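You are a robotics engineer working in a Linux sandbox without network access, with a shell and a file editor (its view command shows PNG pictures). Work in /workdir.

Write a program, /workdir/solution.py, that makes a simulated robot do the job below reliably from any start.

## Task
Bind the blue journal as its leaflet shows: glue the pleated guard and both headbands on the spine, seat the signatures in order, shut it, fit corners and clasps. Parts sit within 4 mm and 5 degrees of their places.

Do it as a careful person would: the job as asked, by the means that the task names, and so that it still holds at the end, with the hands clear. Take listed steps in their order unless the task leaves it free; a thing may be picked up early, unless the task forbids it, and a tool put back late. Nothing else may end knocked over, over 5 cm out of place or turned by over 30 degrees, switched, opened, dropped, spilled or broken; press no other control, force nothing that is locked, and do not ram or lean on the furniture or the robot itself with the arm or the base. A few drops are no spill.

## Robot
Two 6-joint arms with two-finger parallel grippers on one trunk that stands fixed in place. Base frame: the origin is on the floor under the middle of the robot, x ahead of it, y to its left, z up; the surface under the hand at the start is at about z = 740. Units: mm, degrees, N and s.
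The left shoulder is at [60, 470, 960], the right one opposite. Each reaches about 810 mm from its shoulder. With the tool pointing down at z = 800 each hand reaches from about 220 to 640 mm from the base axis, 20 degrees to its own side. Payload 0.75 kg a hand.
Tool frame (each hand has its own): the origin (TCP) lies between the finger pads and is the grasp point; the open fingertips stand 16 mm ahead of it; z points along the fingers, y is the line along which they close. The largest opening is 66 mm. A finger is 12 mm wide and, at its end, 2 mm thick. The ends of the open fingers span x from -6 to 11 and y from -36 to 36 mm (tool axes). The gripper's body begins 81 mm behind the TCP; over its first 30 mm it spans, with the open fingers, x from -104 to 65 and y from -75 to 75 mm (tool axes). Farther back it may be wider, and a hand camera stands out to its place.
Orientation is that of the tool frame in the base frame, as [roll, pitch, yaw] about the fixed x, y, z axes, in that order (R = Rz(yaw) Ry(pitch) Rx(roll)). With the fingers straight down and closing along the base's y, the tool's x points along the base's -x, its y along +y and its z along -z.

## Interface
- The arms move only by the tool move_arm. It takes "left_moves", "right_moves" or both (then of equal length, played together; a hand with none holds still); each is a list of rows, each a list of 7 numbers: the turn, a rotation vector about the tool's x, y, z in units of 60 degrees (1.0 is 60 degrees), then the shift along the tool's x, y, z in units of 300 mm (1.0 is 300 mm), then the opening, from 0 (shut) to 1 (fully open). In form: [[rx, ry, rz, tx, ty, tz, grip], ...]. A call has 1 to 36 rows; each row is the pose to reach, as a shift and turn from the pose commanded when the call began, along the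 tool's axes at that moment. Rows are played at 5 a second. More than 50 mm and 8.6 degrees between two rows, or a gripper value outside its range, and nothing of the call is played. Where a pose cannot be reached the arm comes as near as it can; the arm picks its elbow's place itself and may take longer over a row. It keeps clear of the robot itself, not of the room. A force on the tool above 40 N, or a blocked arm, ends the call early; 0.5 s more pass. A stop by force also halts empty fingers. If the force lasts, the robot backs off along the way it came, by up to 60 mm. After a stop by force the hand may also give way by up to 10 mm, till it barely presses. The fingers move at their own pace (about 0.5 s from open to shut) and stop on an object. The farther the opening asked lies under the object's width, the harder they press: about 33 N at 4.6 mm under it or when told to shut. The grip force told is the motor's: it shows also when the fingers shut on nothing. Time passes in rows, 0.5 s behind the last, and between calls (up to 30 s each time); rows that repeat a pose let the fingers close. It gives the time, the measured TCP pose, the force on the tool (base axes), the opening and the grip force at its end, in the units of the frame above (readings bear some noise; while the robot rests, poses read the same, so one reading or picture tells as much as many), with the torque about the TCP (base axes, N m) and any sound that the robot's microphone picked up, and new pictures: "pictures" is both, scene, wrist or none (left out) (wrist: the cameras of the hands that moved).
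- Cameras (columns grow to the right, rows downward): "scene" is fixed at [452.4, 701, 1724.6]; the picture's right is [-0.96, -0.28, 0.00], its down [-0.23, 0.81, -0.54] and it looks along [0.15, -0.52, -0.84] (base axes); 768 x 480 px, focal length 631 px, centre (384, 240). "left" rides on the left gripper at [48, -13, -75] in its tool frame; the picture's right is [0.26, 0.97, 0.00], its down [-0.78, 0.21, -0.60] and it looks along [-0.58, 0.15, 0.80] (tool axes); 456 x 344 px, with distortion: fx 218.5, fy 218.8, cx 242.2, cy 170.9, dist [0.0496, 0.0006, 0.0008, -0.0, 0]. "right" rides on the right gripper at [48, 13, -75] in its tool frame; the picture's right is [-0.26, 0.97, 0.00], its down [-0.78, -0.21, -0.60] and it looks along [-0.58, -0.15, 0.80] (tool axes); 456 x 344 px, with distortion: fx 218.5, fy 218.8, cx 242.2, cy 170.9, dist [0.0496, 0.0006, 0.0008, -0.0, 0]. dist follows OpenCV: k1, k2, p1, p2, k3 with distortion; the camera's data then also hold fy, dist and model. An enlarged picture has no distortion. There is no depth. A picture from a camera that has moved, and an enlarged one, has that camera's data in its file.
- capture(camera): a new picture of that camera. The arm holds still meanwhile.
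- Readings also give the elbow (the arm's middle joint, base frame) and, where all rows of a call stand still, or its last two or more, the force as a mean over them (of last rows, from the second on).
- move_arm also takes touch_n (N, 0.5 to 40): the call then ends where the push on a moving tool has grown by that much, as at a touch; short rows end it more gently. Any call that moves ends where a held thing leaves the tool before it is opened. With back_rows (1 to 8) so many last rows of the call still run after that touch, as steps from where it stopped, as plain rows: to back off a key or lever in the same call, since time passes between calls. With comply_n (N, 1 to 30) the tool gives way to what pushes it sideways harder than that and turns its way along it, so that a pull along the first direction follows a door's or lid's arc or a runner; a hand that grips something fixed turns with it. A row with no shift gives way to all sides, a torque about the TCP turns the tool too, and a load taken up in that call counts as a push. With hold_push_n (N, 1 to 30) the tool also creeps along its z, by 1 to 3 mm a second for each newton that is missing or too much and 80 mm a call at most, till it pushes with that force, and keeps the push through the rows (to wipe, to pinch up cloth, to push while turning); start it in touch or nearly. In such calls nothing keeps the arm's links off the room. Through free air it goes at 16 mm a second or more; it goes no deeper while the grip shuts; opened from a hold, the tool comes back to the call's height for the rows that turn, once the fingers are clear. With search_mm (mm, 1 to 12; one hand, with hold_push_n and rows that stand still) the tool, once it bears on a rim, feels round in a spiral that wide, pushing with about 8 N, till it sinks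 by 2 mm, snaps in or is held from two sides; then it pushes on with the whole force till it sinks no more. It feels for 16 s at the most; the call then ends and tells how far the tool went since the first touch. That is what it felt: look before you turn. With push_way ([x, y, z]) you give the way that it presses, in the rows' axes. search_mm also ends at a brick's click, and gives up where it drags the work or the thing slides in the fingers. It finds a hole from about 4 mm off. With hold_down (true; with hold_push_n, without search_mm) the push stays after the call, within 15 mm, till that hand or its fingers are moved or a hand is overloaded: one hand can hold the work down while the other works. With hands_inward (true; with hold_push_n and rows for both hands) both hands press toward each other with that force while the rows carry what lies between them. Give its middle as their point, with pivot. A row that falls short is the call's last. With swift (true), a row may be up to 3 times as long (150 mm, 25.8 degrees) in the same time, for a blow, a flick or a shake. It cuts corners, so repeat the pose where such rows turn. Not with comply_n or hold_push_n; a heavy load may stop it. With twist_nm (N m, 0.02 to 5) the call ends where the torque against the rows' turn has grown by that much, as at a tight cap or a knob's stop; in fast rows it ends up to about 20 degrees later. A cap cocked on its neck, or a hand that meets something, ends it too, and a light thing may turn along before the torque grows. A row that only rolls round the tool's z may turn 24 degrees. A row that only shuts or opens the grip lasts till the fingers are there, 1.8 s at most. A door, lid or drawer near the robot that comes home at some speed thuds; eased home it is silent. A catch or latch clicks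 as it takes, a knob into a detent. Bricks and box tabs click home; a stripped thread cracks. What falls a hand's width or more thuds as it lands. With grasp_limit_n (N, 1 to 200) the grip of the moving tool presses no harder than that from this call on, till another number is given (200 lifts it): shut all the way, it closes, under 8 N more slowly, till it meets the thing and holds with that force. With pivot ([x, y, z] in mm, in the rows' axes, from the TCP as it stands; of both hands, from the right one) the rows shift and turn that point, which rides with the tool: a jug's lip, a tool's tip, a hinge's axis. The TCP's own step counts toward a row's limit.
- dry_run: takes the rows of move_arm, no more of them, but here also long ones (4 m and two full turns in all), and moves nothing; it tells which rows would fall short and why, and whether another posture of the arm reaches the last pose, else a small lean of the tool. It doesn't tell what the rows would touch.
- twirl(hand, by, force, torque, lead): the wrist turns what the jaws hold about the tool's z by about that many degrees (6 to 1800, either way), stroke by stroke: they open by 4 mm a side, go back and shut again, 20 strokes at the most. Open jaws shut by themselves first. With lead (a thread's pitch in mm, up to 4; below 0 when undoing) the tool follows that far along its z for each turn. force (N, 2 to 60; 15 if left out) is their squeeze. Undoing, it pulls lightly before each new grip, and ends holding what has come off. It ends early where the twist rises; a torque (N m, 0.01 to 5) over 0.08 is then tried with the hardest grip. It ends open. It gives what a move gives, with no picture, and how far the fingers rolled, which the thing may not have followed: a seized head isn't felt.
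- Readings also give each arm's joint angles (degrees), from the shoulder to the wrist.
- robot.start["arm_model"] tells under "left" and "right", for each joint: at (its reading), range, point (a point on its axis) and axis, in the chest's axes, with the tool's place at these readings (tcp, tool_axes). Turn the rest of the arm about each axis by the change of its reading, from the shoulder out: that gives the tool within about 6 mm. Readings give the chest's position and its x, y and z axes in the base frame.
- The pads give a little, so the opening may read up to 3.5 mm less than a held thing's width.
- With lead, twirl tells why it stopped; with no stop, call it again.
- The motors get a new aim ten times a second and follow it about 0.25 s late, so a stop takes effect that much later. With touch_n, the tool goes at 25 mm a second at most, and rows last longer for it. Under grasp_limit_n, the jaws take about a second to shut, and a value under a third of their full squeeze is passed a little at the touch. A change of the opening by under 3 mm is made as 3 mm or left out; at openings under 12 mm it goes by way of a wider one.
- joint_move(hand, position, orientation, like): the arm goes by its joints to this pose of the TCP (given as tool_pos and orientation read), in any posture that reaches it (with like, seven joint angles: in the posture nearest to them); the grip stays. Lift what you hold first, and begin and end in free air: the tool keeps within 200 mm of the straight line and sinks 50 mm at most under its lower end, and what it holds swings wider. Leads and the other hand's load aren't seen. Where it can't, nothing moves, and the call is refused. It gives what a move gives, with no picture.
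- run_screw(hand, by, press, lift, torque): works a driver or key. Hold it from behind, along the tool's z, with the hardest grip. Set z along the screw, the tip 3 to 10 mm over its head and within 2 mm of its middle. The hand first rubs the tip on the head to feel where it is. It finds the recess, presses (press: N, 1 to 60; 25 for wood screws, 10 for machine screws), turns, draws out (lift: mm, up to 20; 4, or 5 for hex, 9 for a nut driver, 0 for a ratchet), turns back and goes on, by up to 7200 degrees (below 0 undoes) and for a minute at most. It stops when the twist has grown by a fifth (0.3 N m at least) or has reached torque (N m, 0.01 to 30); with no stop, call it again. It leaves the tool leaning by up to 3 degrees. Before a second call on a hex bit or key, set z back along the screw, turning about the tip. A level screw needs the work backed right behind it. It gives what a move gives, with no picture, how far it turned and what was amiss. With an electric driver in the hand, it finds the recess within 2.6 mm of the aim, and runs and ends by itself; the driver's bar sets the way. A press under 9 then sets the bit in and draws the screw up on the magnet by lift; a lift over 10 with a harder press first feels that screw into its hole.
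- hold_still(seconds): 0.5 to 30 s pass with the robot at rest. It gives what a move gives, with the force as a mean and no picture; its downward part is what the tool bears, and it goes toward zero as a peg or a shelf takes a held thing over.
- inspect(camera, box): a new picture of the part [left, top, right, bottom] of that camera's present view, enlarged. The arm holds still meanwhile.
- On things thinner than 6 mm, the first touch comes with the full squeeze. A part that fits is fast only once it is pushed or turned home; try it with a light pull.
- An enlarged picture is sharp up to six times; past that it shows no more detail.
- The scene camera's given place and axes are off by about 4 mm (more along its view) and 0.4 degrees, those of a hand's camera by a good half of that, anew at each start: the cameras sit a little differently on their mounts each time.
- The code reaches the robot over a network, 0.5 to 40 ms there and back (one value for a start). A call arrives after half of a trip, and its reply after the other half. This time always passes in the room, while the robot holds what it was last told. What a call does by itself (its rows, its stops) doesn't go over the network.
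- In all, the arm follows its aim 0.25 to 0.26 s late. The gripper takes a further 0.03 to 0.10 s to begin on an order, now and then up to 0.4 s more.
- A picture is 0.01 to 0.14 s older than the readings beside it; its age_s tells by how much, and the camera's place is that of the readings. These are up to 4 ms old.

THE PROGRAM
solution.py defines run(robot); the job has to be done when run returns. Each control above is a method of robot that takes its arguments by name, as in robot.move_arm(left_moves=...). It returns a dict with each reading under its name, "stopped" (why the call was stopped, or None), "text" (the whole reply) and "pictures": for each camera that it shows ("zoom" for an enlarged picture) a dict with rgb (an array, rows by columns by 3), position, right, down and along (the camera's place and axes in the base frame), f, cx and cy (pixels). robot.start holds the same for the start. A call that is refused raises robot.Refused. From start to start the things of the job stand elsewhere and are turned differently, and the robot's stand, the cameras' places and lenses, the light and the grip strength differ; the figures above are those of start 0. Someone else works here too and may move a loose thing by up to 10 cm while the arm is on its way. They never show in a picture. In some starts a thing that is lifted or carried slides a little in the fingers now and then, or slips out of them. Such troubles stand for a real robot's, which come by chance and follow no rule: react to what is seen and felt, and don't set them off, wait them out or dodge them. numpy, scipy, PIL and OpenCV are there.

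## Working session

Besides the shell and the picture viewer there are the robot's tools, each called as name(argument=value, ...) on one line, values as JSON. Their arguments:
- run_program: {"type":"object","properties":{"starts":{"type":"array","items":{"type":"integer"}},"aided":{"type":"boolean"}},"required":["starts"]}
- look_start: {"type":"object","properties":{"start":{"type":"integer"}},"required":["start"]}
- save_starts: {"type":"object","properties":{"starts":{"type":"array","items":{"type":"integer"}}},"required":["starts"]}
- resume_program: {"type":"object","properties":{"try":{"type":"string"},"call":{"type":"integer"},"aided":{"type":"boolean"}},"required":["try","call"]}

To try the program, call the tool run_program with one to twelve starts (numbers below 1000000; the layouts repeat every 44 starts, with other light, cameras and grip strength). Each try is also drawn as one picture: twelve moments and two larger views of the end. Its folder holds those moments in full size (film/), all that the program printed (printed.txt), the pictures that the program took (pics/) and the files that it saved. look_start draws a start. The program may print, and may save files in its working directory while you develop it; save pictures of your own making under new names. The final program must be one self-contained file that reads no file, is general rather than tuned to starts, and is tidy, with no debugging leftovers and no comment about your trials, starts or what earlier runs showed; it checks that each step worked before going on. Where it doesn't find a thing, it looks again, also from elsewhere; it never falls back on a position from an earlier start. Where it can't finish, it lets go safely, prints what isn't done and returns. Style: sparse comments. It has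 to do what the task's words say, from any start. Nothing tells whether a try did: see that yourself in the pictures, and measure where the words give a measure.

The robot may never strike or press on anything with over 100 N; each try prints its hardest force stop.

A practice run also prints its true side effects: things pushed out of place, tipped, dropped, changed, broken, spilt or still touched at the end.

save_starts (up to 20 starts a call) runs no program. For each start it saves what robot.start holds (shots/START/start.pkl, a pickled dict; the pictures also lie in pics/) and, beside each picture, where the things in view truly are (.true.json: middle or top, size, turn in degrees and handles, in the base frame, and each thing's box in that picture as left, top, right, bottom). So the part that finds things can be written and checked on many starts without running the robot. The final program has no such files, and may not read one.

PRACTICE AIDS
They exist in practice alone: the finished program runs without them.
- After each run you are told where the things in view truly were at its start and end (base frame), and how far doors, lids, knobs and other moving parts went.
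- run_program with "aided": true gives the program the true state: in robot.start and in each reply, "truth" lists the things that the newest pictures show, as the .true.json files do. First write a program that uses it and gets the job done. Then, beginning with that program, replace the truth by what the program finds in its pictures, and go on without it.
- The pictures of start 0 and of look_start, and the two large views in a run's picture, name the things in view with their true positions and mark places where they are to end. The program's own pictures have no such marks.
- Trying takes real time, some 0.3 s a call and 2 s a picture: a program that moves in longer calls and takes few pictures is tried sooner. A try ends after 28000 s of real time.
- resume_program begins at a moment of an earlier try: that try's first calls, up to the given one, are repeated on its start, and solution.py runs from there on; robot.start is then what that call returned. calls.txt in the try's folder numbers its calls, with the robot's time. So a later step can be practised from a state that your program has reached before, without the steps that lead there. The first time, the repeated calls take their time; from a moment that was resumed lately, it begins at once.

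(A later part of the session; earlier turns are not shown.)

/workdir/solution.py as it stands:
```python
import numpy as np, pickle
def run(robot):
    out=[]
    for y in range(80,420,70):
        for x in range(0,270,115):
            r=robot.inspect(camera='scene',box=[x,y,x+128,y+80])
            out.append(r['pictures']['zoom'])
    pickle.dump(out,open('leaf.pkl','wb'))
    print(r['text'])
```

View /workdir/v/leaf.png

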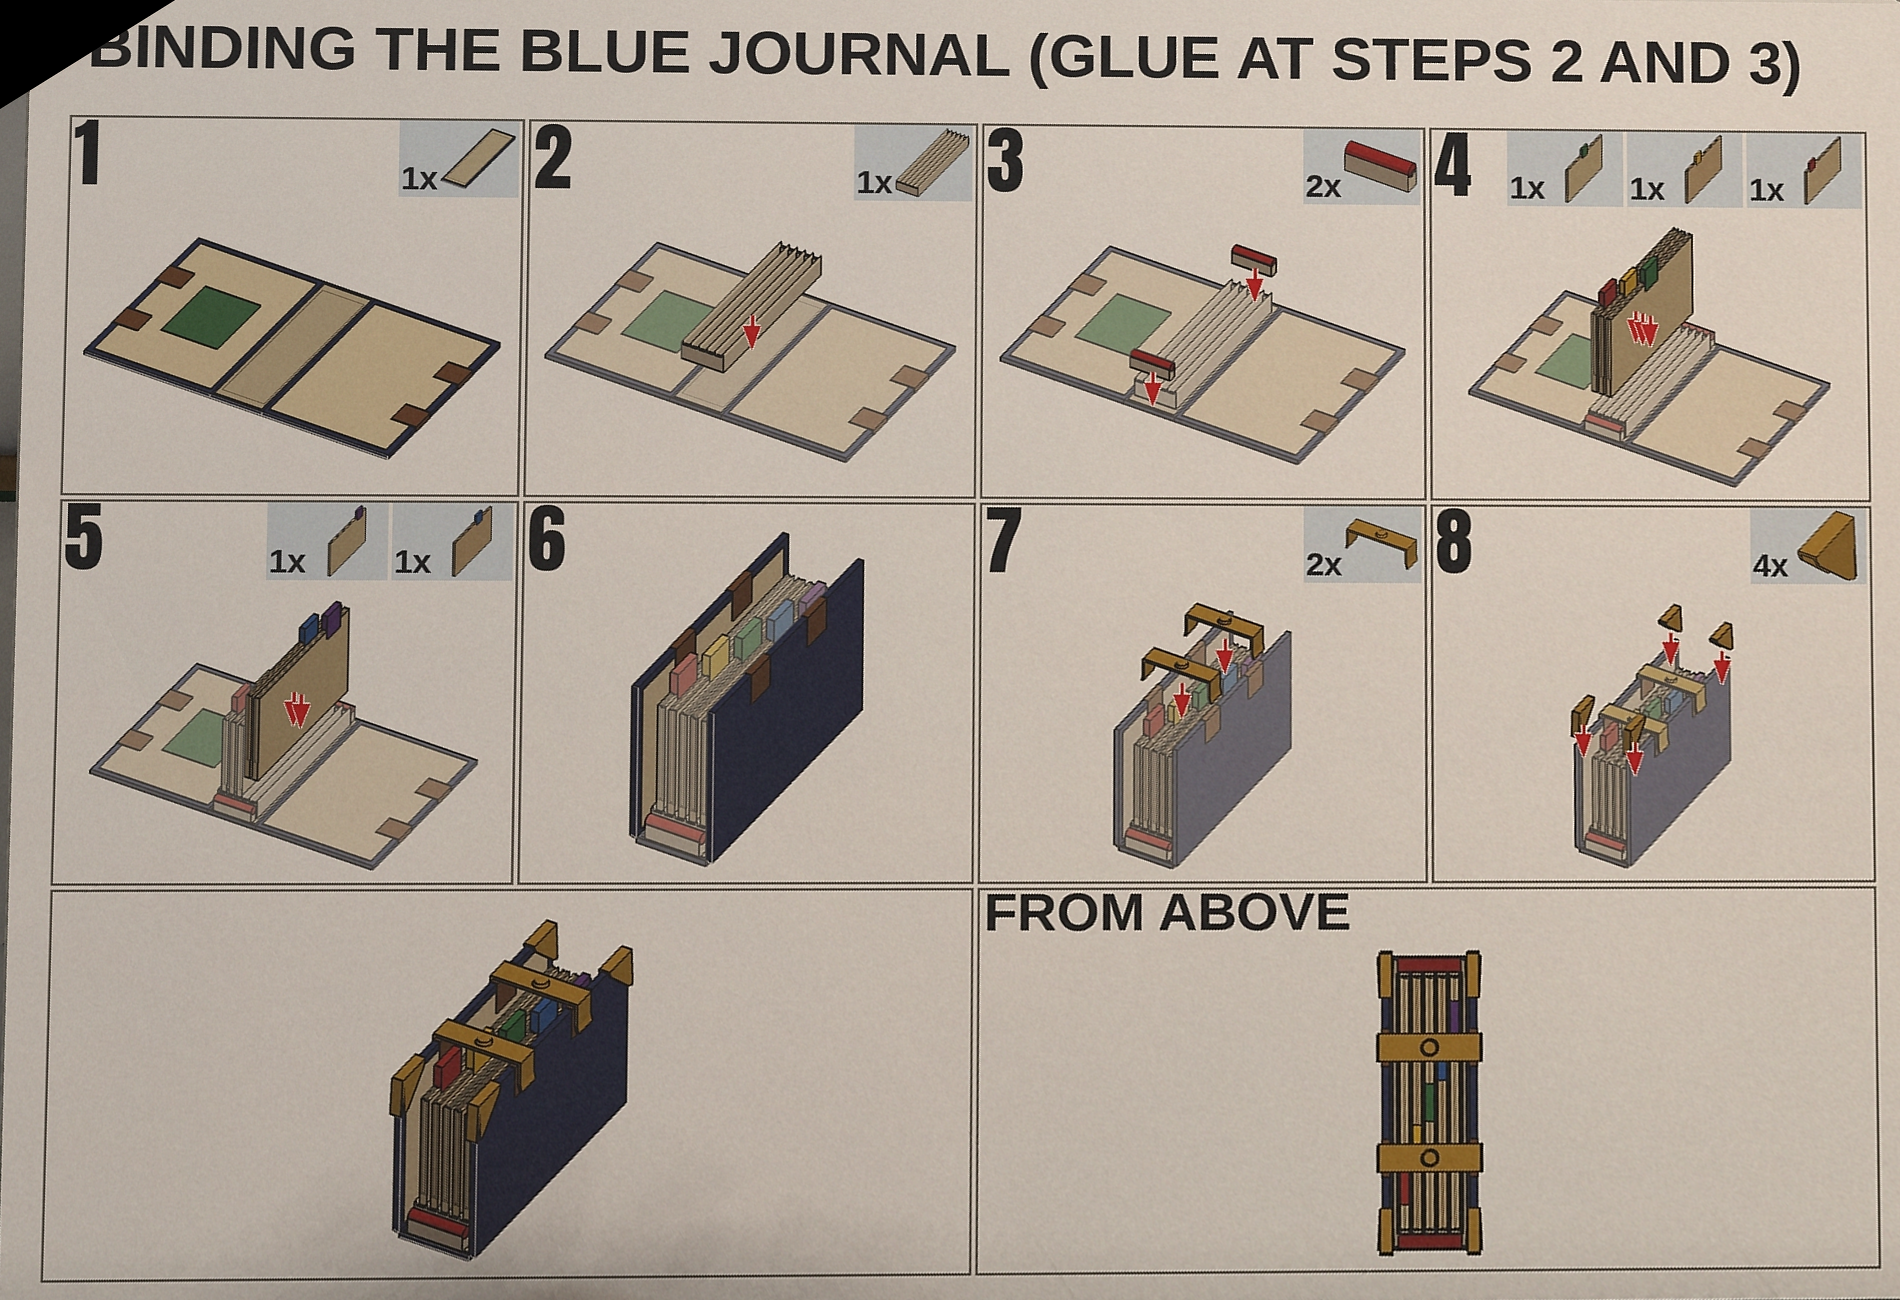

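View /workdir/v/s1.png

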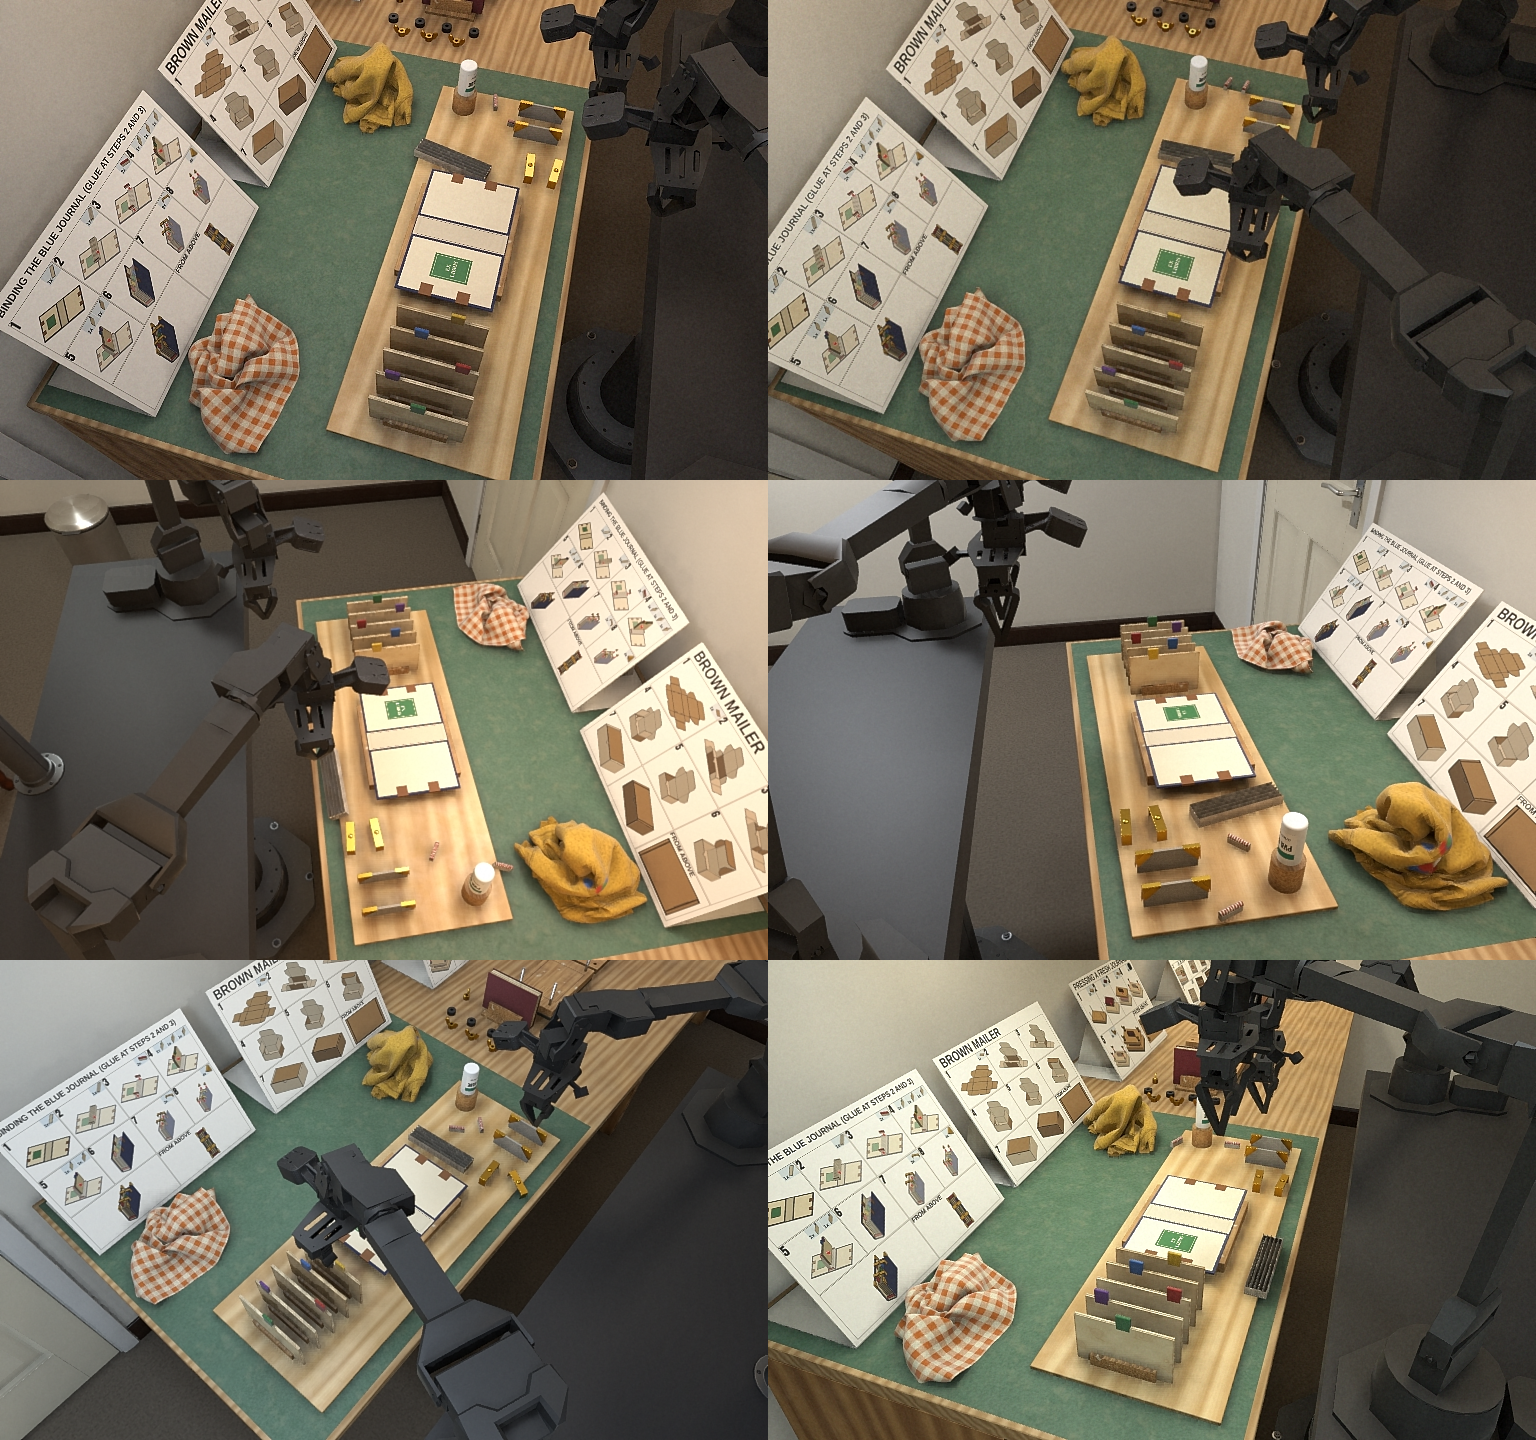

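View /workdir/v/s2.png

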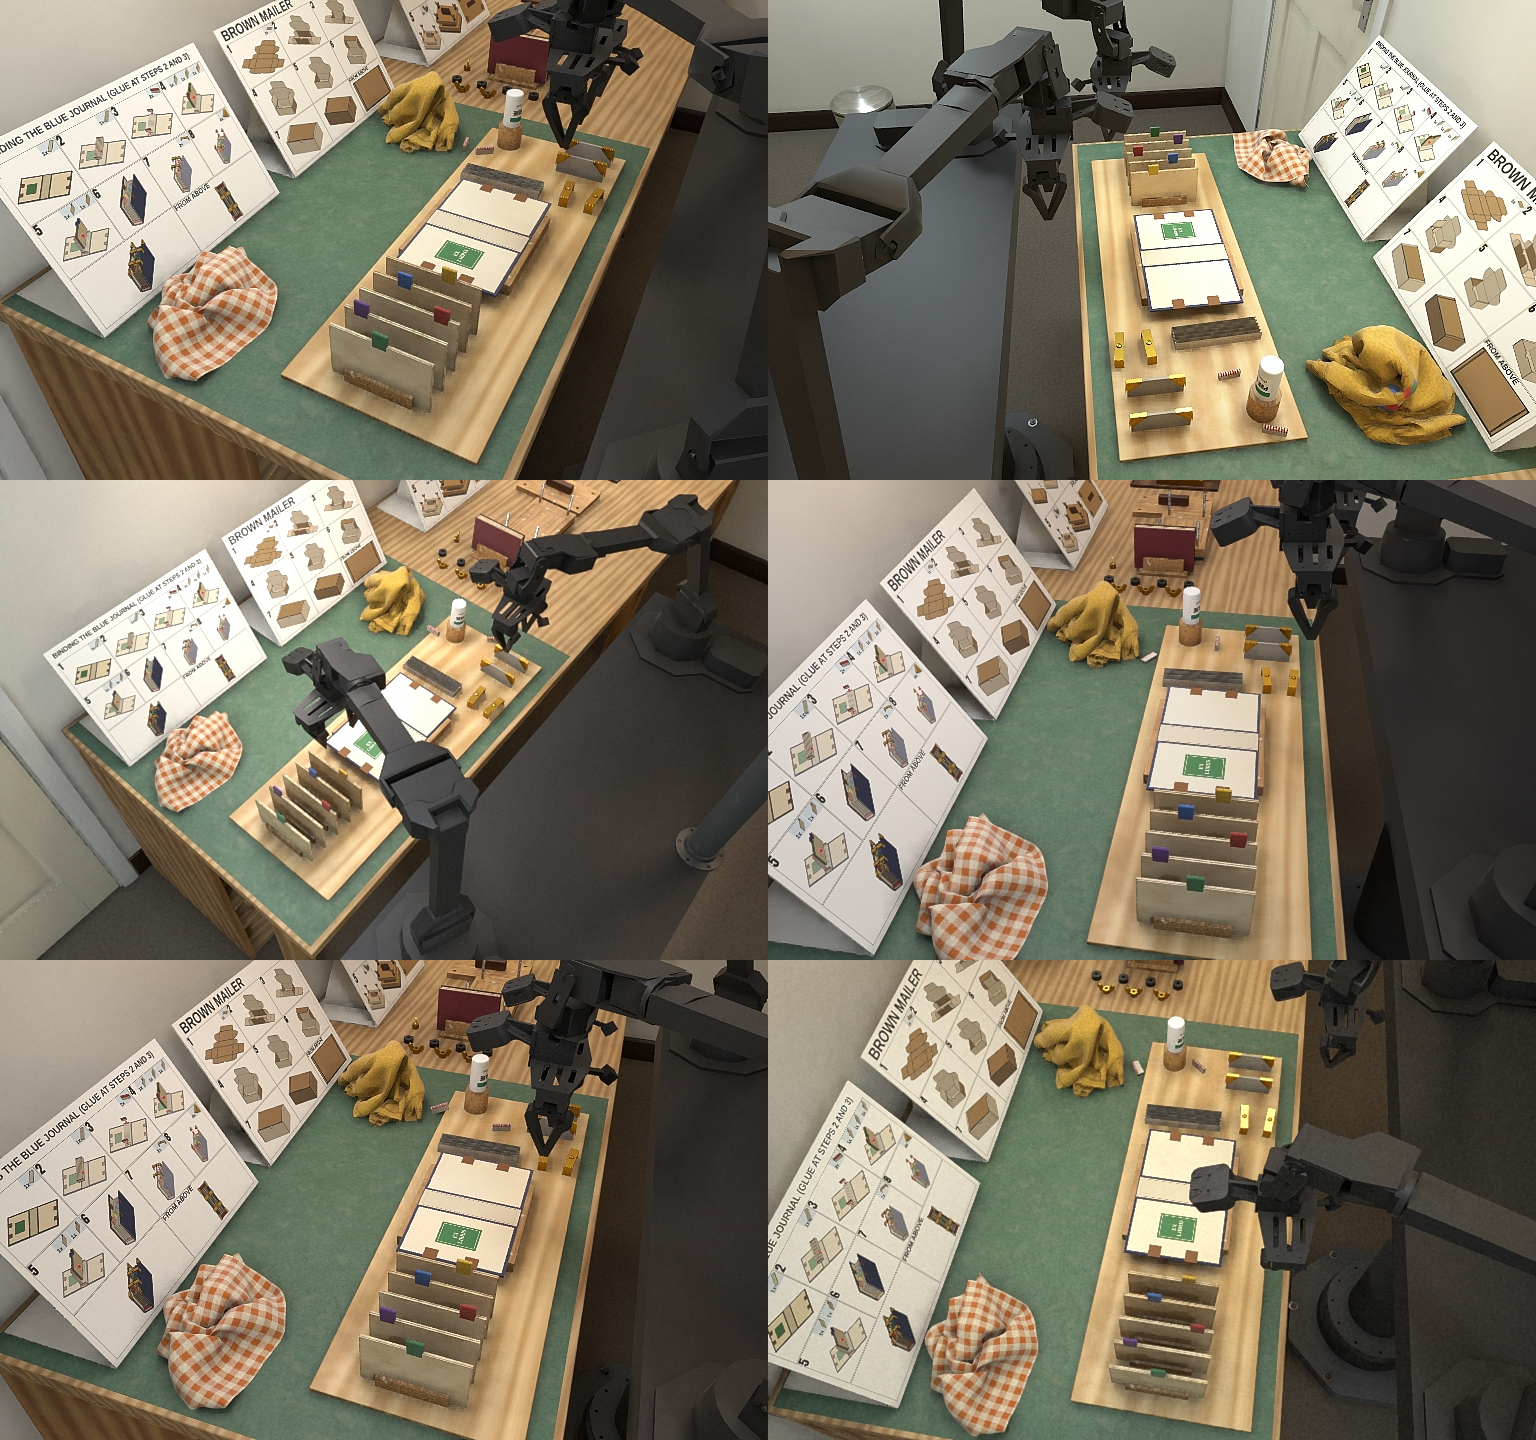

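```bash
cd /workdir; cat > t2.py <<'E'
import pickle,json,numpy as np
for i in range(12):
    s=pickle.load(open(f'shots/{i}/start.pkl','rb'))
    t=json.load(open(f'shots/{i}/pics/000_scene.true.json'))
    if i==0: print(t if not isinstance(t,list) else t[0])
    T={}
    for c in ('scene','left','right'):
        t=json.load(open(f'shots/{i}/pics/000_{c}.true.json'))
        if isinstance(t,dict): t=t.get('things',t)
        for o in t: T[(o['name'],tuple(o['centre']))]=o
    print(i,'L',s['left_tool_pos'],'R',s['right_tool_pos'],'chest',s['chest position'],'cam',s['pictures']['scene']['position'],s['pictures']['scene']['f'], s['pictures']['left']['f'],s['pictures']['right']['f'])
    print('   ','; '.join(f"{k[0].replace('tabbed signature','').replace('brass ','').replace('striped ','')} {[int(x) for x in o['centre']]} {o.get('yaw')}" for k,o in sorted(T.items())))
E
python3 t2.py
```

```text
{'time_s': 0.0, 'things': [{'name': 'pleated guard', 'centre': [556.0, -114.0, 757.0], 'size': [38.0, 151.0, 19.0], 'yaw': -103.0, 'tilt': 0, 'foot_top_z': [748.0, 767.0], 'box': [414, 138, 492, 180]}, {'name': 'striped headband', 'centre': [451.0, -246.0, 756.0], 'size': [36.0, 8.0, 16.0], 'yaw': 173.0, 'tilt': 0, 'foot_top_z': [748.0, 763.0], 'box': [507, 119, 516, 128]}, {'name': 'striped headband', 'centre': [504.0, -296.0, 756.0], 'size': [36.0, 8.0, 16.0], 'yaw': 102.0, 'tilt': 0, 'foot_top_z': [748.0, 763.0], 'box': [493, 94, 498, 111]}, {'name': 'red tabbed signature', 'centre': [492.0, 339.0, 800.0], 'size': [5.0, 146.0, 105.0], 'yaw': -90.0, 'tilt': 0, 'foot_top_z': [748.0, 853.0], 'box': [383, 347, 479, 396]}, {'name': 'yellow tabbed signature', 'centre': [492.0, 263.0, 800.0], 'size': [5.0, 146.0, 105.0], 'yaw': -90.0, 'tilt': 0, 'foot_top_z': [748.0, 853.0], 'box':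 [396, 304, 489, 349]}, {'name': 'green tabbed signature', 'centre': [492.0, 415.0, 800.0], 'size': [5.0, 146.0, 105.0], 'yaw': -90.0, 'tilt': 0, 'foot_top_z': [748.0, 853.0], 'box': [368, 395, 469, 443]}, {'name': 'blue tabbed signature', 'centre': [492.0, 301.0, 800.0], 'size': [5.0, 146.0, 105.0], 'yaw': -90.0, 'tilt': 0, 'foot_top_z': [748.0, 853.0], 'box': [390, 325, 485, 372]}, {'name': 'purple tabbed signature', 'centre': [492.0, 377.0, 800.0], 'size': [5.0, 146.0, 105.0], 'yaw': -90.0, 'tilt': 0, 'foot_top_z': [748.0, 853.0], 'box': [376, 369, 474, 419]}, {'name': 'brass corner', 'centre': [441.0, -220.0, 776.0], 'size': [9.0, 27.0, 26.0], 'yaw': -90.0, 'tilt': 0, 'foot_top_z': [763.0, 789.0], 'box': [513, 121, 529, 132]}, {'name': 'brass corner', 'centre': [373.0, -220.0, 776.0], 'size': [9.0, 27.0, 26.0], 'yaw': 90.0, 'tilt': 0, 'foot_top_z': [763.0, 789.0], 'box': [549, 128, 563, 141]}, {'name': 'brass corner', 'centre': [441.0, -280.0, 776.0], 'size': [9.0, 27.0, 26.0], 'yaw': -90.0, 'tilt': 0, 'foot_top_z': [763.0, 789.0], 'box': [518, 100, 533, 111]}, {'name': 'brass corner', 'centre': [373.0, -280.0, 776.0], 'size': [9.0, 27.0, 26.0], 'yaw': 90.0, 'tilt': 0, 'foot_top_z': [763.0, 789.0], 'box': [554, 107, 567, 120]}, {'name': 'brass clasp', 'centre': [407.0, -135.0, 760.0], 'size': [60.0, 16.0, 24.0], 'yaw': -86.0, 'tilt': 0, 'foot_top_z': [748.0, 772.0], 'box': [523, 153, 536, 184]}, {'name': 'brass clasp', 'centre': [357.0, -135.0, 760.0], 'size': [60.0, 16.0, 24.0], 'yaw': -95.0, 'tilt': 0, 'foot_top_z': [748.0, 772.0], 'box': [546, 159, 563, 190]}, {'name': 'case back board', 'centre': [502.0, -14.0, 772.0], 'handles': [[502.0, -66.0, 772.0]], 'moves': 'turns', 'axis': [-1.0, 0.0, 0.0], 'pivot': [502.0, 42.0, 774.0], 'now': -0.0, 'shut_open': [90.0, 0.0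], 'box': [418, 169, 520, 235]}, {'name': 'blue journal case', 'centre': [502.0, 65.0, 772.0], 'size': [46.0, 170.0, 4.0], 'yaw': -90.0, 'tilt': 0, 'foot_top_z': [770.0, 774.0], 'box': [411, 215, 509, 257]}]}
0 L [260.9, 123.9, 1074.4] R [339.8, -93.0, 1014.7] chest [0.0, 0.1, 959.9] cam [ 452.4  701.  1724.6] 630.6 218.5 218.5
    blue journal case [502, 65, 772] -90.0; blue  [492, 301, 800] -90.0; clasp [357, -135, 760] -95.0; clasp [407, -135, 760] -86.0; corner [373, -280, 776] 90.0; corner [373, -220, 776] 90.0; corner [441, -280, 776] -90.0; corner [441, -220, 776] -90.0; case back board [502, -14, 772] None; green  [492, 415, 800] -90.0; pleated guard [556, -114, 757] -103.0; purple  [492, 377, 800] -90.0; red  [492, 339, 800] -90.0; headband [451, -246, 756] 173.0; headband [504, -296, 756] 102.0; yellow  [492, 263, 800] -90.0
1 L [384.2, 160.4, 975.9] R [337.3, -100.4, 1001.7] chest [-0.1, 0.0, 960.1] cam [ 391.3  643.6 1772.6] 623.5 218.5 218.5
    blue journal case [502, 65, 772] -90.0; blue  [492, 301, 800] -90.0; clasp [357, -135, 760] -95.0; clasp [407, -135, 760] -86.0; corner [373, -280, 776] 90.0; corner [373, -220, 776] 90.0; corner [441, -280, 776] -90.0; corner [441, -220, 776] -90.0; case front board [502, 144, 772] None; green  [492, 415, 800] -90.0; pleated guard [527, -120, 757] -88.0; purple  [492, 377, 800] -90.0; red  [492, 339, 800] -90.0; headband [472, -336, 753] 83.0; headband [511, -335, 753] -99.0; yellow  [492, 263, 800] -90.0
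2 L [260.0, 127.0, 1093.0] R [324.2, -138.3, 1056.2] chest [0.2, -0.1, 960.1] cam [ 354.8 -580.8 1731.9] 537.5 218.5 218.5
    blue journal case [502, 15, 772] -90.0; blue  [492, 251, 800] -90.0; clasp [357, -185, 760] -95.0; clasp [407, -185, 760] -86.0; corner [373, -330, 776] 90.0; corner [373, -270, 776] 90.0; corner [441, -330, 776] -90.0; corner [441, -270, 776] -90.0; case back board [502, -64, 772] None; green  [492, 365, 800] -90.0; pleated guard [336, -61, 757] -177.0; purple  [492, 327, 800] -90.0; red  [492, 289, 800] -90.0; headband [510, -234, 756] 59.0; headband [630, -282, 754] 166.0; yellow  [492, 213, 800] -90.0
3 L [262.0, 123.0, 1090.3] R [266.7, -110.4, 1085.1] chest [-0.1, -0.1, 959.9] cam [ 340.5 -855.8 1419.6] 593.7 218.5 218.5
    blue  [542, 251, 800] -90.0; clasp [407, -185, 760] -95.0; clasp [457, -185, 760] -86.0; corner [423, -330, 776] 90.0; corner [423, -270, 776] 90.0; corner [491, -330, 776] -90.0; corner [491, -270, 776] -90.0; case back board [552, -64, 772] None; case front board [552, 94, 772] None; green  [542, 365, 800] -90.0; pleated guard [591, -164, 757] 102.0; purple  [542, 327, 800] -90.0; red  [542, 289, 800] -90.0; headband [525, -363, 756] -160.0; headband [571, -245, 756] -46.0; yellow  [542, 213, 800] -90.0
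4 L [425.9, 333.6, 1002.7] R [341.5, -85.8, 1014.2] chest [-0.1, 0.1, 959.9] cam [ 127.7  600.1 1749.9] 568.2 218.5 218.5
    blue  [492, 351, 800] -90.0; clasp [345, -103, 756] -27.0; clasp [407, -85, 760] -86.0; corner [373, -230, 776] 90.0; corner [373, -170, 776] 90.0; corner [441, -230, 776] -90.0; corner [441, -170, 776] -90.0; case back board [502, 36, 772] None; case front board [502, 194, 772] None; green  [492, 465, 800] -90.0; pleated guard [527, -70, 757] -88.0; purple  [492, 427, 800] -90.0; red  [492, 389, 800] -90.0; headband [499, -185, 756] 135.0; headband [534, -141, 756] -148.0; yellow  [492, 313, 800] -90.0
5 L [359.5, 294.6, 1089.1] R [351.6, -10.4, 974.3] chest [-0.0, 0.0, 960.0] cam [ 218.9  986.1 1429.8] 592.5 218.5 218.5
    blue journal case [452, 115, 772] -90.0; blue  [442, 351, 800] -90.0; clasp [307, -85, 760] -95.0; clasp [357, -85, 760] -86.0; corner [323, -230, 776] 90.0; corner [323, -170, 776] 90.0; corner [392, -230, 776] -90.0; corner [392, -170, 776] -90.0; case back board [452, 36, 772] None; green  [442, 465, 800] -90.0; pleated guard [294, 178, 757] -1.0; purple  [442, 427, 800] -90.0; red  [442, 389, 800] -90.0; headband [445, -225, 756] 7.0; headband [571, -193, 756] 67.0; yellow  [442, 313, 800] -90.0
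6 L [323.0, 142.5, 1038.7] R [340.9, -88.0, 975.6] chest [0.0, -0.1, 960.0] cam [ 166.1  903.9 1438.5] 659.4 218.5 218.5
    blue journal case [452, 65, 772] -90.0; blue  [442, 301, 800] -90.0; clasp [307, -135, 760] -95.0; clasp [357, -135, 760] -86.0; corner [323, -280, 776] 90.0; corner [323, -220, 776] 90.0; corner [391, -280, 776] -90.0; corner [391, -220, 776] -90.0; case back board [452, -14, 772] None; green  [442, 415, 800] -90.0; pleated guard [477, -120, 757] -88.0; purple  [442, 377, 800] -90.0; red  [442, 339, 800] -90.0; headband [548, -213, 756] 36.0; headband [596, -230, 748] 102.0; yellow  [442, 263, 800] -90.0
7 L [376.2, 180.4, 1005.4] R [270.5, -99.1, 1071.3] chest [0.0, 0.0, 960.0] cam [ 328.4 -732.3 1542.5] 572.7 218.5 218.5
    blue journal case [502, 65, 772] -90.0; blue  [492, 301, 800] -90.0; clasp [357, -135, 760] -95.0; clasp [407, -135, 760] -86.0; corner [373, -280, 776] 90.0; corner [373, -220, 776] 90.0; corner [442, -280, 776] -90.0; corner [442, -220, 776] -90.0; case front board [502, 144, 772] None; green  [492, 415, 800] -90.0; pleated guard [527, -120, 757] -88.0; purple  [492, 377, 800] -90.0; red  [492, 339, 800] -90.0; headband [530, -205, 756] -174.0; headband [575, -311, 756] 160.0; yellow  [492, 263, 800] -90.0
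8 L [411.2, 324.5, 1012.0] R [282.7, -55.1, 1043.6] chest [0.1, 0.0, 960.2] cam [ -91.8  804.7 1982.9] 659.4 218.5 218.5
    blue journal case [452, 115, 772] -90.0; blue  [442, 351, 800] -90.0; clasp [307, -85, 760] -95.0; clasp [357, -85, 760] -86.0; corner [323, -230, 776] 90.0; corner [323, -170, 776] 90.0; corner [391, -230, 776] -90.0; corner [391, -170, 776] -90.0; case front board [452, 194, 772] None; green  [442, 465, 800] -90.0; pleated guard [477, -70, 757] -88.0; purple  [442, 427, 800] -90.0; red  [442, 389, 800] -90.0; headband [431, -270, 756] -143.0; headband [568, -195, 756] -4.0; yellow  [442, 313, 800] -90.0
9 L [340.5, 242.1, 1095.1] R [285.0, -38.9, 1055.0] chest [-0.0, -0.0, 960.1] cam [ 422.3  958.  1494.6] 659.4 218.5 218.5
    blue  [442, 351, 800] -90.0; clasp [307, -85, 760] -95.0; clasp [357, -85, 760] -86.0; corner [323, -230, 776] 90.0; corner [323, -170, 776] 90.0; corner [391, -230, 776] -90.0; corner [391, -170, 776] -90.0; case back board [452, 36, 772] None; case front board [452, 194, 772] None; green  [442, 465, 800] -90.0; pleated guard [477, -70, 757] -88.0; purple  [442, 427, 800] -90.0; red  [442, 389, 800] -90.0; headband [459, -204, 756] 90.0; headband [594, -148, 744] -126.0; yellow  [442, 313, 800] -90.0
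10 L [345.5, 234.6, 1034.3] R [349.7, -40.2, 975.1] chest [0.0, -0.0, 959.9] cam [ 313.5  937.8 1513.6] 659.4 218.5 218.5
    blue journal case [452, 115, 772] -90.0; blue  [442, 351, 800] -90.0; clasp [307, -85, 760] -95.0; clasp [357, -85, 760] -86.0; corner [323, -230, 776] 90.0; corner [323, -170, 776] 90.0; corner [391, -230, 776] -90.0; corner [391, -170, 776] -90.0; case back board [452, 36, 772] None; green  [442, 465, 800] -90.0; pleated guard [477, -70, 757] -88.0; purple  [442, 427, 800] -90.0; red  [442, 389, 800] -90.0; headband [451, -159, 756] -160.0; headband [586, -190, 753] 25.0; yellow  [442, 313, 800] -90.0
11 L [412.9, 325.8, 1038.2] R [348.7, -49.9, 1015.5] chest [0.1, 0.0, 960.1] cam [ 509.6  708.9 1747.8] 624.6 218.5 218.5
    blue  [542, 351, 800] -90.0; clasp [407, -85, 760] -95.0; clasp [457, -85, 760] -86.0; corner [423, -230, 776] 90.0; corner [423, -170, 776] 90.0; corner [492, -230, 776] -90.0; corner [492, -170, 776] -90.0; case back board [552, 36, 772] None; case front board [552, 194, 772] None; green  [542, 465, 800] -90.0; pleated guard [577, -70, 757] -88.0; purple  [542, 427, 800] -90.0; red  [542, 389, 800] -90.0; headband [564, -214, 756] 137.0; headband [693, -196, 744] 122.0; yellow  [542, 313, 800] -90.0
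```

```bash
cd /workdir; cat > base0.py <<'E'
import numpy as np, pickle, time, cv2
from scipy.spatial.transform import Rotation as Rot
from PIL import Image
DOWN=np.diag([-1.,1,-1])
def Rz(a): return Rot.from_euler('z',a,degrees=True).as_matrix()
def Ry(a): return Rot.from_euler('y',a,degrees=True).as_matrix()
def Rx(a): return Rot.from_euler('x',a,degrees=True).as_matrix()
LOG=[]
class Arm:
    def __init__(s,robot,h):
        s.r=robot;s.h=h;s.take(robot.start);s.cp=s.p.copy();s.cR=s.R.copy();s.g=1.
    def take(s,r):
        s.last=r;s.p=np.array(r[s.h+'_tool_pos']);s.R=Rot.from_euler('xyz',r[s.h+'_orientation'],degrees=True).as_matrix()
        s.q=np.array(r[s.h+'_joint angles']);s.F=np.array(r[s.h+'_force']);s.gap=r[s.h+'_finger_gap']
    def go(s,p,R=None,g=None,step=30,hold=0,**kw):
        R=s.cR if R is None else R
        if g is not None: s.g=g
        d=s.cR.T@(np.array(p,float)-s.cp);w=Rot.from_matrix(s.cR.T@R).as_rotvec(degrees=True)
        n=int(max(1,np.ceil(np.linalg.norm(d)/step),np.ceil(np.linalg.norm(w)/7)))
        rows=[[*(w*k/n/60),*(d*k/n/300),s.g] for k in list(range(1,n+1))+[n]*hold]
        r=s.r.move_arm(**{s.h+'_moves':[[float(x) for x in a] for a in rows]},**kw)
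        s.cp=np.array(p,float);s.cR=R;s.take(r)
        if r['stopped']: print('STOP',r['stopped'])
        return r
    def show(s,t=''):
        print(t,'t',s.last['clock'],'cmd',s.cp.round(1),'err',(s.p-s.cp).round(1),Rot.from_matrix(s.R@s.cR.T).as_rotvec(degrees=True).round(1),'F',s.F,'q',s.q,'gap',s.gap)
def save(name,r,key):
    p=r['pictures'][key];LOG.append((name,key,{k:v for k,v in r.items() if k!='pictures'},p))
    Image.fromarray(p['rgb']).save(name+'.png')
def dump(): pickle.dump(LOG,open('log.pkl','wb'))
E
cat > e.py <<'E'
def run(robot):
    t0=time.time()
    L=Arm(robot,'left');R=Arm(robot,'right')
    r=L.go([330,330,1000],DOWN);L.show();print(r['text'])
    R.go([420,0,950],DOWN);R.show()
    for i in range(3):
        R.go(R.cp);R.show('same')
    for ax in range(3):
        for sg in (1,1,1,1,1,1,-1,-1,-1,-1,-1,-1):
            d=np.zeros(3);d[ax]=sg
            R.go(R.cp+d);R.show('step')
    print('wall',time.time()-t0)
    R.go([440,65,900],DOWN);R.show()
    save('a1',robot.capture(camera='right'),'right')
    r=robot.inspect(camera='right',box=[0,0,456,344]);save('a2',r,'zoom');print(r['text'],{k:v for k,v in r['pictures']['zoom'].items() if k!='rgb'})
    r=robot.inspect(camera='right',box=[150,100,330,240]);save('a3',r,'zoom');print(r['text'],{k:v for k,v in r['pictures']['zoom'].items() if k!='rgb'})
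    R.go([440,65,900],DOWN,g=0,hold=3);R.show()
    save('a4',robot.capture(camera='right'),'right')
    r=robot.inspect(camera='right',box=[180,110,300,200]);save('a5',r,'zoom')
    print('wall',time.time()-t0)
    dump()
E
cat base0.py e.py > solution.py
```

```text
(no output)
```

run_program(starts=[0])

```text
start 0: the program ran to its end; ended at 35 s after 48 calls; force stops 0; side effects: none; picture: runs/004_start0/film.png
truly, at the start (base frame, mm): pleated guard middle [556.0, -114.0, 757.0], turned -103.0 degrees; striped headband middle [451.0, -246.0, 756.0], turned 173.0 degrees; striped headband middle [504.0, -296.0, 756.0], turned 102.0 degrees; red tabbed signature middle [492.0, 339.0, 800.0], turned -90.0 degrees; yellow tabbed signature middle [492.0, 263.0, 800.0], turned -90.0 degrees; green tabbed signature middle [492.0, 415.0, 800.0], turned -90.0 degrees; blue tabbed signature middle [492.0, 301.0, 800.0], turned -90.0 degrees; purple tabbed signature middle [492.0, 377.0, 800.0], turned -90.0 degrees; brass corner middle [441.0, -220.0, 776.0], turned -90.0 degrees; brass corner middle [373.0, -220.0, 776.0], turned 90.0 degrees; brass corner middle [441.0, -280.0, 776.0], turned -90.0 degrees; brass corner middle [373.0, -280.0, 776.0], turned 90.0 degrees; brass clasp middle [407.0, -135.0, 760.0], turned -86.0 degrees; brass clasp middle [357.0, -135.0, 760.0], turned -95.0 degrees; case back board middle [502.0, -14.0, 772.0], turned to -0.0 degrees (shut 90.0, open 0.0); blue journal case middle [502.0, 65.0, 772.0], turned -90.0 degrees
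truly, at the end (base frame, mm): pleated guard middle [556.0, -114.0, 757.0], turned -103.0 degrees; striped headband middle [451.0, -246.0, 756.0], turned 173.0 degrees; striped headband middle [504.0, -296.0, 756.0], turned 102.0 degrees; red tabbed signature middle [492.0, 339.0, 800.0], turned -90.0 degrees; yellow tabbed signature middle [492.0, 263.0, 800.0], turned -90.0 degrees; green tabbed signature middle [492.0, 415.0, 800.0], turned -90.0 degrees; blue tabbed signature middle [492.0, 301.0, 800.0], turned -90.0 degrees; purple tabbed signature middle [492.0, 377.0, 800.0], turned -90.0 degrees; brass corner middle [441.0, -220.0, 776.0], turned -90.0 degrees; brass corner middle [373.0, -220.0, 776.0], turned 90.0 degrees; brass corner middle [441.0, -280.0, 776.0], turned -90.0 degrees; brass clasp middle [407.0, -135.0, 760.0], turned -86.0 degrees; brass clasp middle [357.0, -135.0, 760.0], turned -95.0 degrees; case back board middle [502.0, -14.0, 772.0], turned to -0.0 degrees (shut 90.0, open 0.0); blue journal case middle [502.0, 65.0, 772.0], turned -90.0 degrees; binding board middle [482.0, 65.0, 767.0], turned -90.0 degrees
truly, parts that move: case back board turns from 90 (shut) to 0 (open) degrees: -0 at the start, -0 to -0 on the way, -0 at the end
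5  1.9 -3. ] q [ 52.9  54.1   0.   24.2   0.  103.2  52.9] gap 66.0
step t 25.2 cmd [420.   0. 953.] err [-18.8 -18.3  -1.2] [-1.2  0.9  0. ] F [-0.5 -0.6 -2.8] q [ 52.9  54.1   0.   23.6   0.  103.8  52.9] gap 66.0
step t 25.9 cmd [420.   0. 954.] err [-18.2 -17.7   6.8] [-0.5  0.3  0. ] F [3.4 3.9 1.2] q [ 52.9  54.2   0.   21.7   0.  104.7  52.9] gap 66.0
step t 26.6 cmd [420.   0. 955.] err [-18.3 -17.5  13. ] [-0.1  0.  -0. ] F [-5.6 -6.4 -1.3] q [ 52.9  54.4   0.   19.8   0.  105.9  52.9] gap 66.0
step t 27.3 cmd [420.   0. 956.] err [-18.3 -17.5  12.2] [-0.1  0.  -0. ] F [-5.3 -6.5 -1.9] q [ 52.9  54.4   0.   19.7   0.  105.9  52.9] gap 66.0
step t 28.1 cmd [420.   0. 955.] err [-18.2 -17.5  13.2] [-0.  0. -0.] F [-5.  -6.5 -0.8] q [ 52.9  54.5   0.   19.7   0.  105.9  52.9] gap 66.0
step t 28.8 cmd [420.   0. 954.] err [-18.4 -18.1   5.5] [-0.6  0.5  0. ] F [ 0.4  0.7 -1.9] q [ 52.9  54.2   0.   21.8   0.  104.7  52.9] gap 66.0
step t 29.5 cmd [420.   0. 953.] err [-18.1 -17.7   6.6] [-0.5  0.4  0. ] F [4.  5.8 0.9] q [ 52.9  54.2   0.   22.    0.  104.5  52.9] gap 66.0
step t 30.2 cmd [420.   0. 952.] err [-18.  -17.7   7.6] [-0.5  0.4  0. ] F [1.8 2.  1.2] q [ 52.9  54.2   0.   21.9   0.  104.5  52.9] gap 66.0
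step t 30.9 cmd [420.   0. 951.] err [-17.6 -17.1   7.4] [-0.4  0.3  0. ] F [4.  4.8 1.3] q [ 52.9  54.1   0.   22.2   0.  104.2  52.9] gap 66.0
step t 31.6 cmd [420.   0. 950.] err [-18.2 -18.1  -0.4] [-1.1  0.8  0. ] F [ 8.2 10.6  2.3] q [ 52.9  54.    0.   24.3   0.  103.1  52.9] gap 66.0
wall 25.323753118515015
 t 32.5 cmd [440.  65. 900.] err [-34.5 -78.2  56.8] [-0. -0.  0.] F [-1.9 -4.3 -0.5] q [ 52.9  57.8   0.   15.4   0.  106.9  52.9] gap 66.0
1.04 times; it has an f, cx and cy of its own {'position': array([ 3.5790e+02, -2.0000e-01,  1.0316e+03]), 'right': array([ 2.578e-01,  9.662e-01, -2.000e-04]), 'down': array([ 0.7746, -0.2065,  0.5978]), 'along': array([ 0.5775, -0.1542, -0.8017]), 'f': 227.1, 'cx': 239.5, 'cy': 172.6, 'age_s': 0.11}
2.49 times; it has an f, cx and cy of its own {'position': array([ 3.5790e+02, -2.0000e-01,  1.0316e+03]), 'right': array([ 2.578e-01,  9.662e-01, -2.000e-04]), 'down': array([ 0.7746, -0.2065,  0.5978]), 'along': array([ 0.5775, -0.1542, -0.8017]), 'f': 544.8, 'cx': 233.3, 'cy': 175.6, 'age_s': 0.134}
 t 34.4 cmd [440.  65. 900.] err [-34.5 -78.4  57. ] [-0.1 -0.1 -0. ] F [-2.8 -4.5 -0.4] q [ 5.29e+01  5.78e+01  0.00e+00  1.53e+01 -1.00e-01  1.07e+02  5.29e+01] gap 0.0
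wall 30.621166706085205
```

```bash
cd /workdir; cut -c1-200 runs/003*/printed.txt; python3 -c "
from PIL import Image
import glob
d=glob.glob('runs/003*')[0]
ims=[Image.open(f'{d}/a{i}.png') for i in (2,3,4,5)]
print([i.size for i in ims])
M=Image.new('RGB',(1500,1100))
for k,i in enumerate(ims): M.paste(i,((k%2)*750,(k//2)*550))
M.save('v/m.png')"
```

```text
cut: 'runs/003*/printed.txt': No such file or directory
Traceback (most recent call last):
  File "<string>", line 4, in <module>
    d=glob.glob('runs/003*')[0]
      ~~~~~~~~~~~~~~~~~~~~~~^^^
IndexError: list index out of range
```

```bash
cd /workdir; cat > mont.py <<'E'
import sys,glob
from PIL import Image
def mont(fs,out='v/m.png',cols=2,scale=1):
    ims=[Image.open(f).convert('RGB') for f in fs]
    if scale!=1: ims=[i.resize((int(i.width*scale),int(i.height*scale)),Image.LANCZOS) for i in ims]
    w=max(i.width for i in ims);h=max(i.height for i in ims)
    M=Image.new('RGB',(w*min(cols,len(ims)),h*((len(ims)+cols-1)//cols)))
    for k,i in enumerate(ims): M.paste(i,((k%cols)*w,(k//cols)*h))
    M.save(out)
if __name__=='__main__':
    cols=int(sys.argv[1]);sc=float(sys.argv[2]);mont(sys.argv[3:],cols=cols,scale=sc)
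E
head -45 runs/004*/printed.txt | cut -c1-180; python3 mont.py 2 1.5 runs/004*/a[2-5].png
```

```text
 t 2.1 cmd [ 330.  330. 1000.] err [ 1.1 -1.2 -1.9] [0.1 0.6 0.1] F [ 4.9 -2.4  1.5] q [ 27.4  -8.3   0.  111.3   0.2  77.6  27.4] gap 66.0
clock: 2.1
left_tool_pos: [331.1, 328.8, 998.1]
left_orientation: [179.9, -0.6, -179.9]
left_force: [4.9, -2.4, 1.5]
left_moment: [0.12, 0.09, 0.0]
left_finger_gap: 66.0
left_gripper_force: 0.1
left_joint angles: [27.4, -8.3, 0.0, 111.3, 0.2, 77.6, 27.4]
left_elbow: [74.0, 463.1, 1265.0]
right_tool_pos: [339.8, -92.9, 1014.7]
right_orientation: [-179.2, -0.5, -179.7]
right_force: [0.2, -0.4, 0.1]
right_moment: [-0.09, 0.0, -0.01]
right_finger_gap: 66.0
right_gripper_force: 0.2
right_joint angles: [53.4, 23.2, 0.0, 66.4, 0.0, 91.3, 53.1]
right_elbow: [163.2, -330.8, 1212.0]
left joints allow a turn about the tool's z of: [200.0, -140.0]
chest position: [0.0, 0.1, 959.9]
chest axes: [[1.0, 0.0, 0.0], [0.0, 1.0, 0.0], [0.0, 0.0, 1.0]]
 t 3.7 cmd [420.   0. 950.] err [-15.2 -16.3  13.7] [-0.1  0.1  0.1] F [-2.6 -2.9  0.6] q [5.280e+01 5.800e+01 0.000e+00 1.360e+01 1.000e-01 1.086e+02 5.260e+01] gap 66.0
same t 4.4 cmd [420.   0. 950.] err [-15.1 -15.9  15. ] [-0.  -0.   0.1] F [-1.8 -2.7  0.5] q [ 52.8  58.1   0.   13.2   0.  108.7  52.6] gap 66.0
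same t 5.1 cmd [420.   0. 950.] err [-15.1 -15.9  15. ] [-0.  -0.   0.1] F [-2.3 -2.1  1. ] q [ 52.8  58.1   0.   13.2   0.  108.7  52.6] gap 66.0
same t 5.8 cmd [420.   0. 950.] err [-15.1 -15.9  15. ] [-0.  -0.   0.1] F [-1.1 -1.3  1. ] q [ 52.8  58.1   0.   13.2   0.  108.7  52.6] gap 66.0
step t 6.5 cmd [421.   0. 950.] err [-15.5 -15.6  14. ] [0.1 0.  0.1] F [-0.8 -1.9  0.4] q [ 52.8  58.3   0.   12.9   0.  108.8  52.6] gap 66.0
step t 7.2 cmd [422.   0. 950.] err [-16.5 -15.6  14. ] [0.1 0.  0.1] F [-1.5 -1.4  0.5] q [ 52.8  58.3   0.   12.8   0.  108.8  52.6] gap 66.0
step t 8.0 cmd [423.   0. 950.] err [-17.7 -16.   12.1] [-0.2  0.1  0.1] F [ 0.2 -0.5  0.9] q [ 52.7  58.7   0.   12.6   0.  109.   52.6] gap 66.0
step t 8.7 cmd [424.   0. 950.] err [-17.9 -16.8  -1.8] [-1.2  0.9  0. ] F [ 2.9  3.7 -2.8] q [ 52.6  59.3   0.   14.1   0.  108.2  52.6] gap 66.0
step t 9.4 cmd [425.   0. 950.] err [-18.7 -17.2  -1.9] [-1.2  0.9  0. ] F [ 3.5  4.7 -1.2] q [ 52.6  58.3   0.   16.1   0.  107.2  52.5] gap 66.0
step t 10.2 cmd [426.   0. 950.] err [-19.2 -17.3  -1.5] [-1.1  0.8  0.1] F [ 0.7  1.  -1.6] q [ 52.5  58.2   0.   16.1   0.  107.1  52.4] gap 66.0
step t 10.9 cmd [425.   0. 950.] err [-18.2 -17.4  -1.1] [-1.1  0.8  0.1] F [ 3.6  5.9 -0.8] q [ 52.5  58.2   0.   16.    0.  107.1  52.4] gap 66.0
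step t 11.6 cmd [424.   0. 950.] err [-17.6 -18.2  -2.2] [-1.2  0.9  0. ] F [ 6.9  7.8 -0.6] q [ 52.5  57.    0.   18.8   0.  105.8  52.4] gap 66.0
step t 12.3 cmd [423.   0. 950.] err [-16.7 -18.3  -1.7] [-1.2  0.9  0. ] F [ 5.9  8.3 -0.6] q [ 52.5  56.8   0.   18.9   0.  105.8  52.4] gap 66.0
step t 13.1 cmd [422.   0. 950.] err [-16.3 -18.9  -2.4] [-1.2  0.9  0. ] F [7.3 9.3 1.8] q [ 52.5  55.5   0.   21.7   0.  104.3  52.4] gap 66.0
step t 13.8 cmd [421.   0. 950.] err [-15.5 -19.1  -2.2] [-1.2  0.9  0. ] F [8.9 9.8 2.1] q [ 52.5  55.3   0.   22.1   0.  104.1  52.4] gap 66.0
step t 14.5 cmd [420.   0. 950.] err [-15.4 -20.1  -1.2] [-1.2  0.9  0. ] F [8.1 9.9 1.3] q [ 52.6  54.3   0.   23.8   0.  103.4  52.5] gap 66.0
step t 15.2 cmd [420.   1. 950.] err [-16.3 -19.8   0.9] [-1.   0.8  0. ] F [-0.5 -2.  -2.8] q [ 52.7  54.4   0.   23.2   0.  103.7  52.6] gap 66.0
step t 15.9 cmd [420.   2. 950.] err [-16.  -19.9   8.1] [-0.4  0.3  0. ] F [-3.3 -5.7 -2.7] q [ 52.7  54.6   0.   21.5   0.  104.5  52.7] gap 66.0
step t 16.6 cmd [420.   3. 950.] err [-15.9 -20.1   9.3] [-0.3  0.2  0. ] F [-4.  -6.5 -1.8] q [ 52.8  54.6   0.   21.1   0.  104.6  52.7] gap 66.0
step t 17.3 cmd [420.   4. 950.] err [-16.1 -20.6  13.1] [ 0. -0. -0.] F [-4.9 -7.4 -1. ] q [ 52.8  54.9   0.   19.8   0.  105.3  52.8] gap 66.0
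step t 18.1 cmd [420.   5. 950.] err [-16.1 -20.1  13.2] [ 0. -0. -0.] F [-3.1 -4.3 -0.5] q [ 52.9  56.7   0.   16.2   0.  107.1  52.9] gap 66.0
step t 18.8 cmd [420.   6. 950.] err [-16.3 -20.9  13.5] [ 0. -0. -0.] F [-3.5 -4.2 -1.2] q [ 52.9  56.8   0.   15.9   0.  107.2  52.9] gap 66.0
step t 19.5 cmd [420.   5. 950.] err [-16.3 -19.8  13.5] [ 0. -0. -0.] F [-2.8 -3.6 -0.6] q [ 52.9  56.8   0.   15.9   0.  107.2  52.9] gap 66.0
step t 20.2 cmd [420.   4. 950.] err [-16.5 -18.9   9.2] [-0.3  0.2  0. ] F [2.2 3.1 0.6] q [ 52.9  56.9   0.   16.6   0.  106.9  52.9] gap 66.0
```

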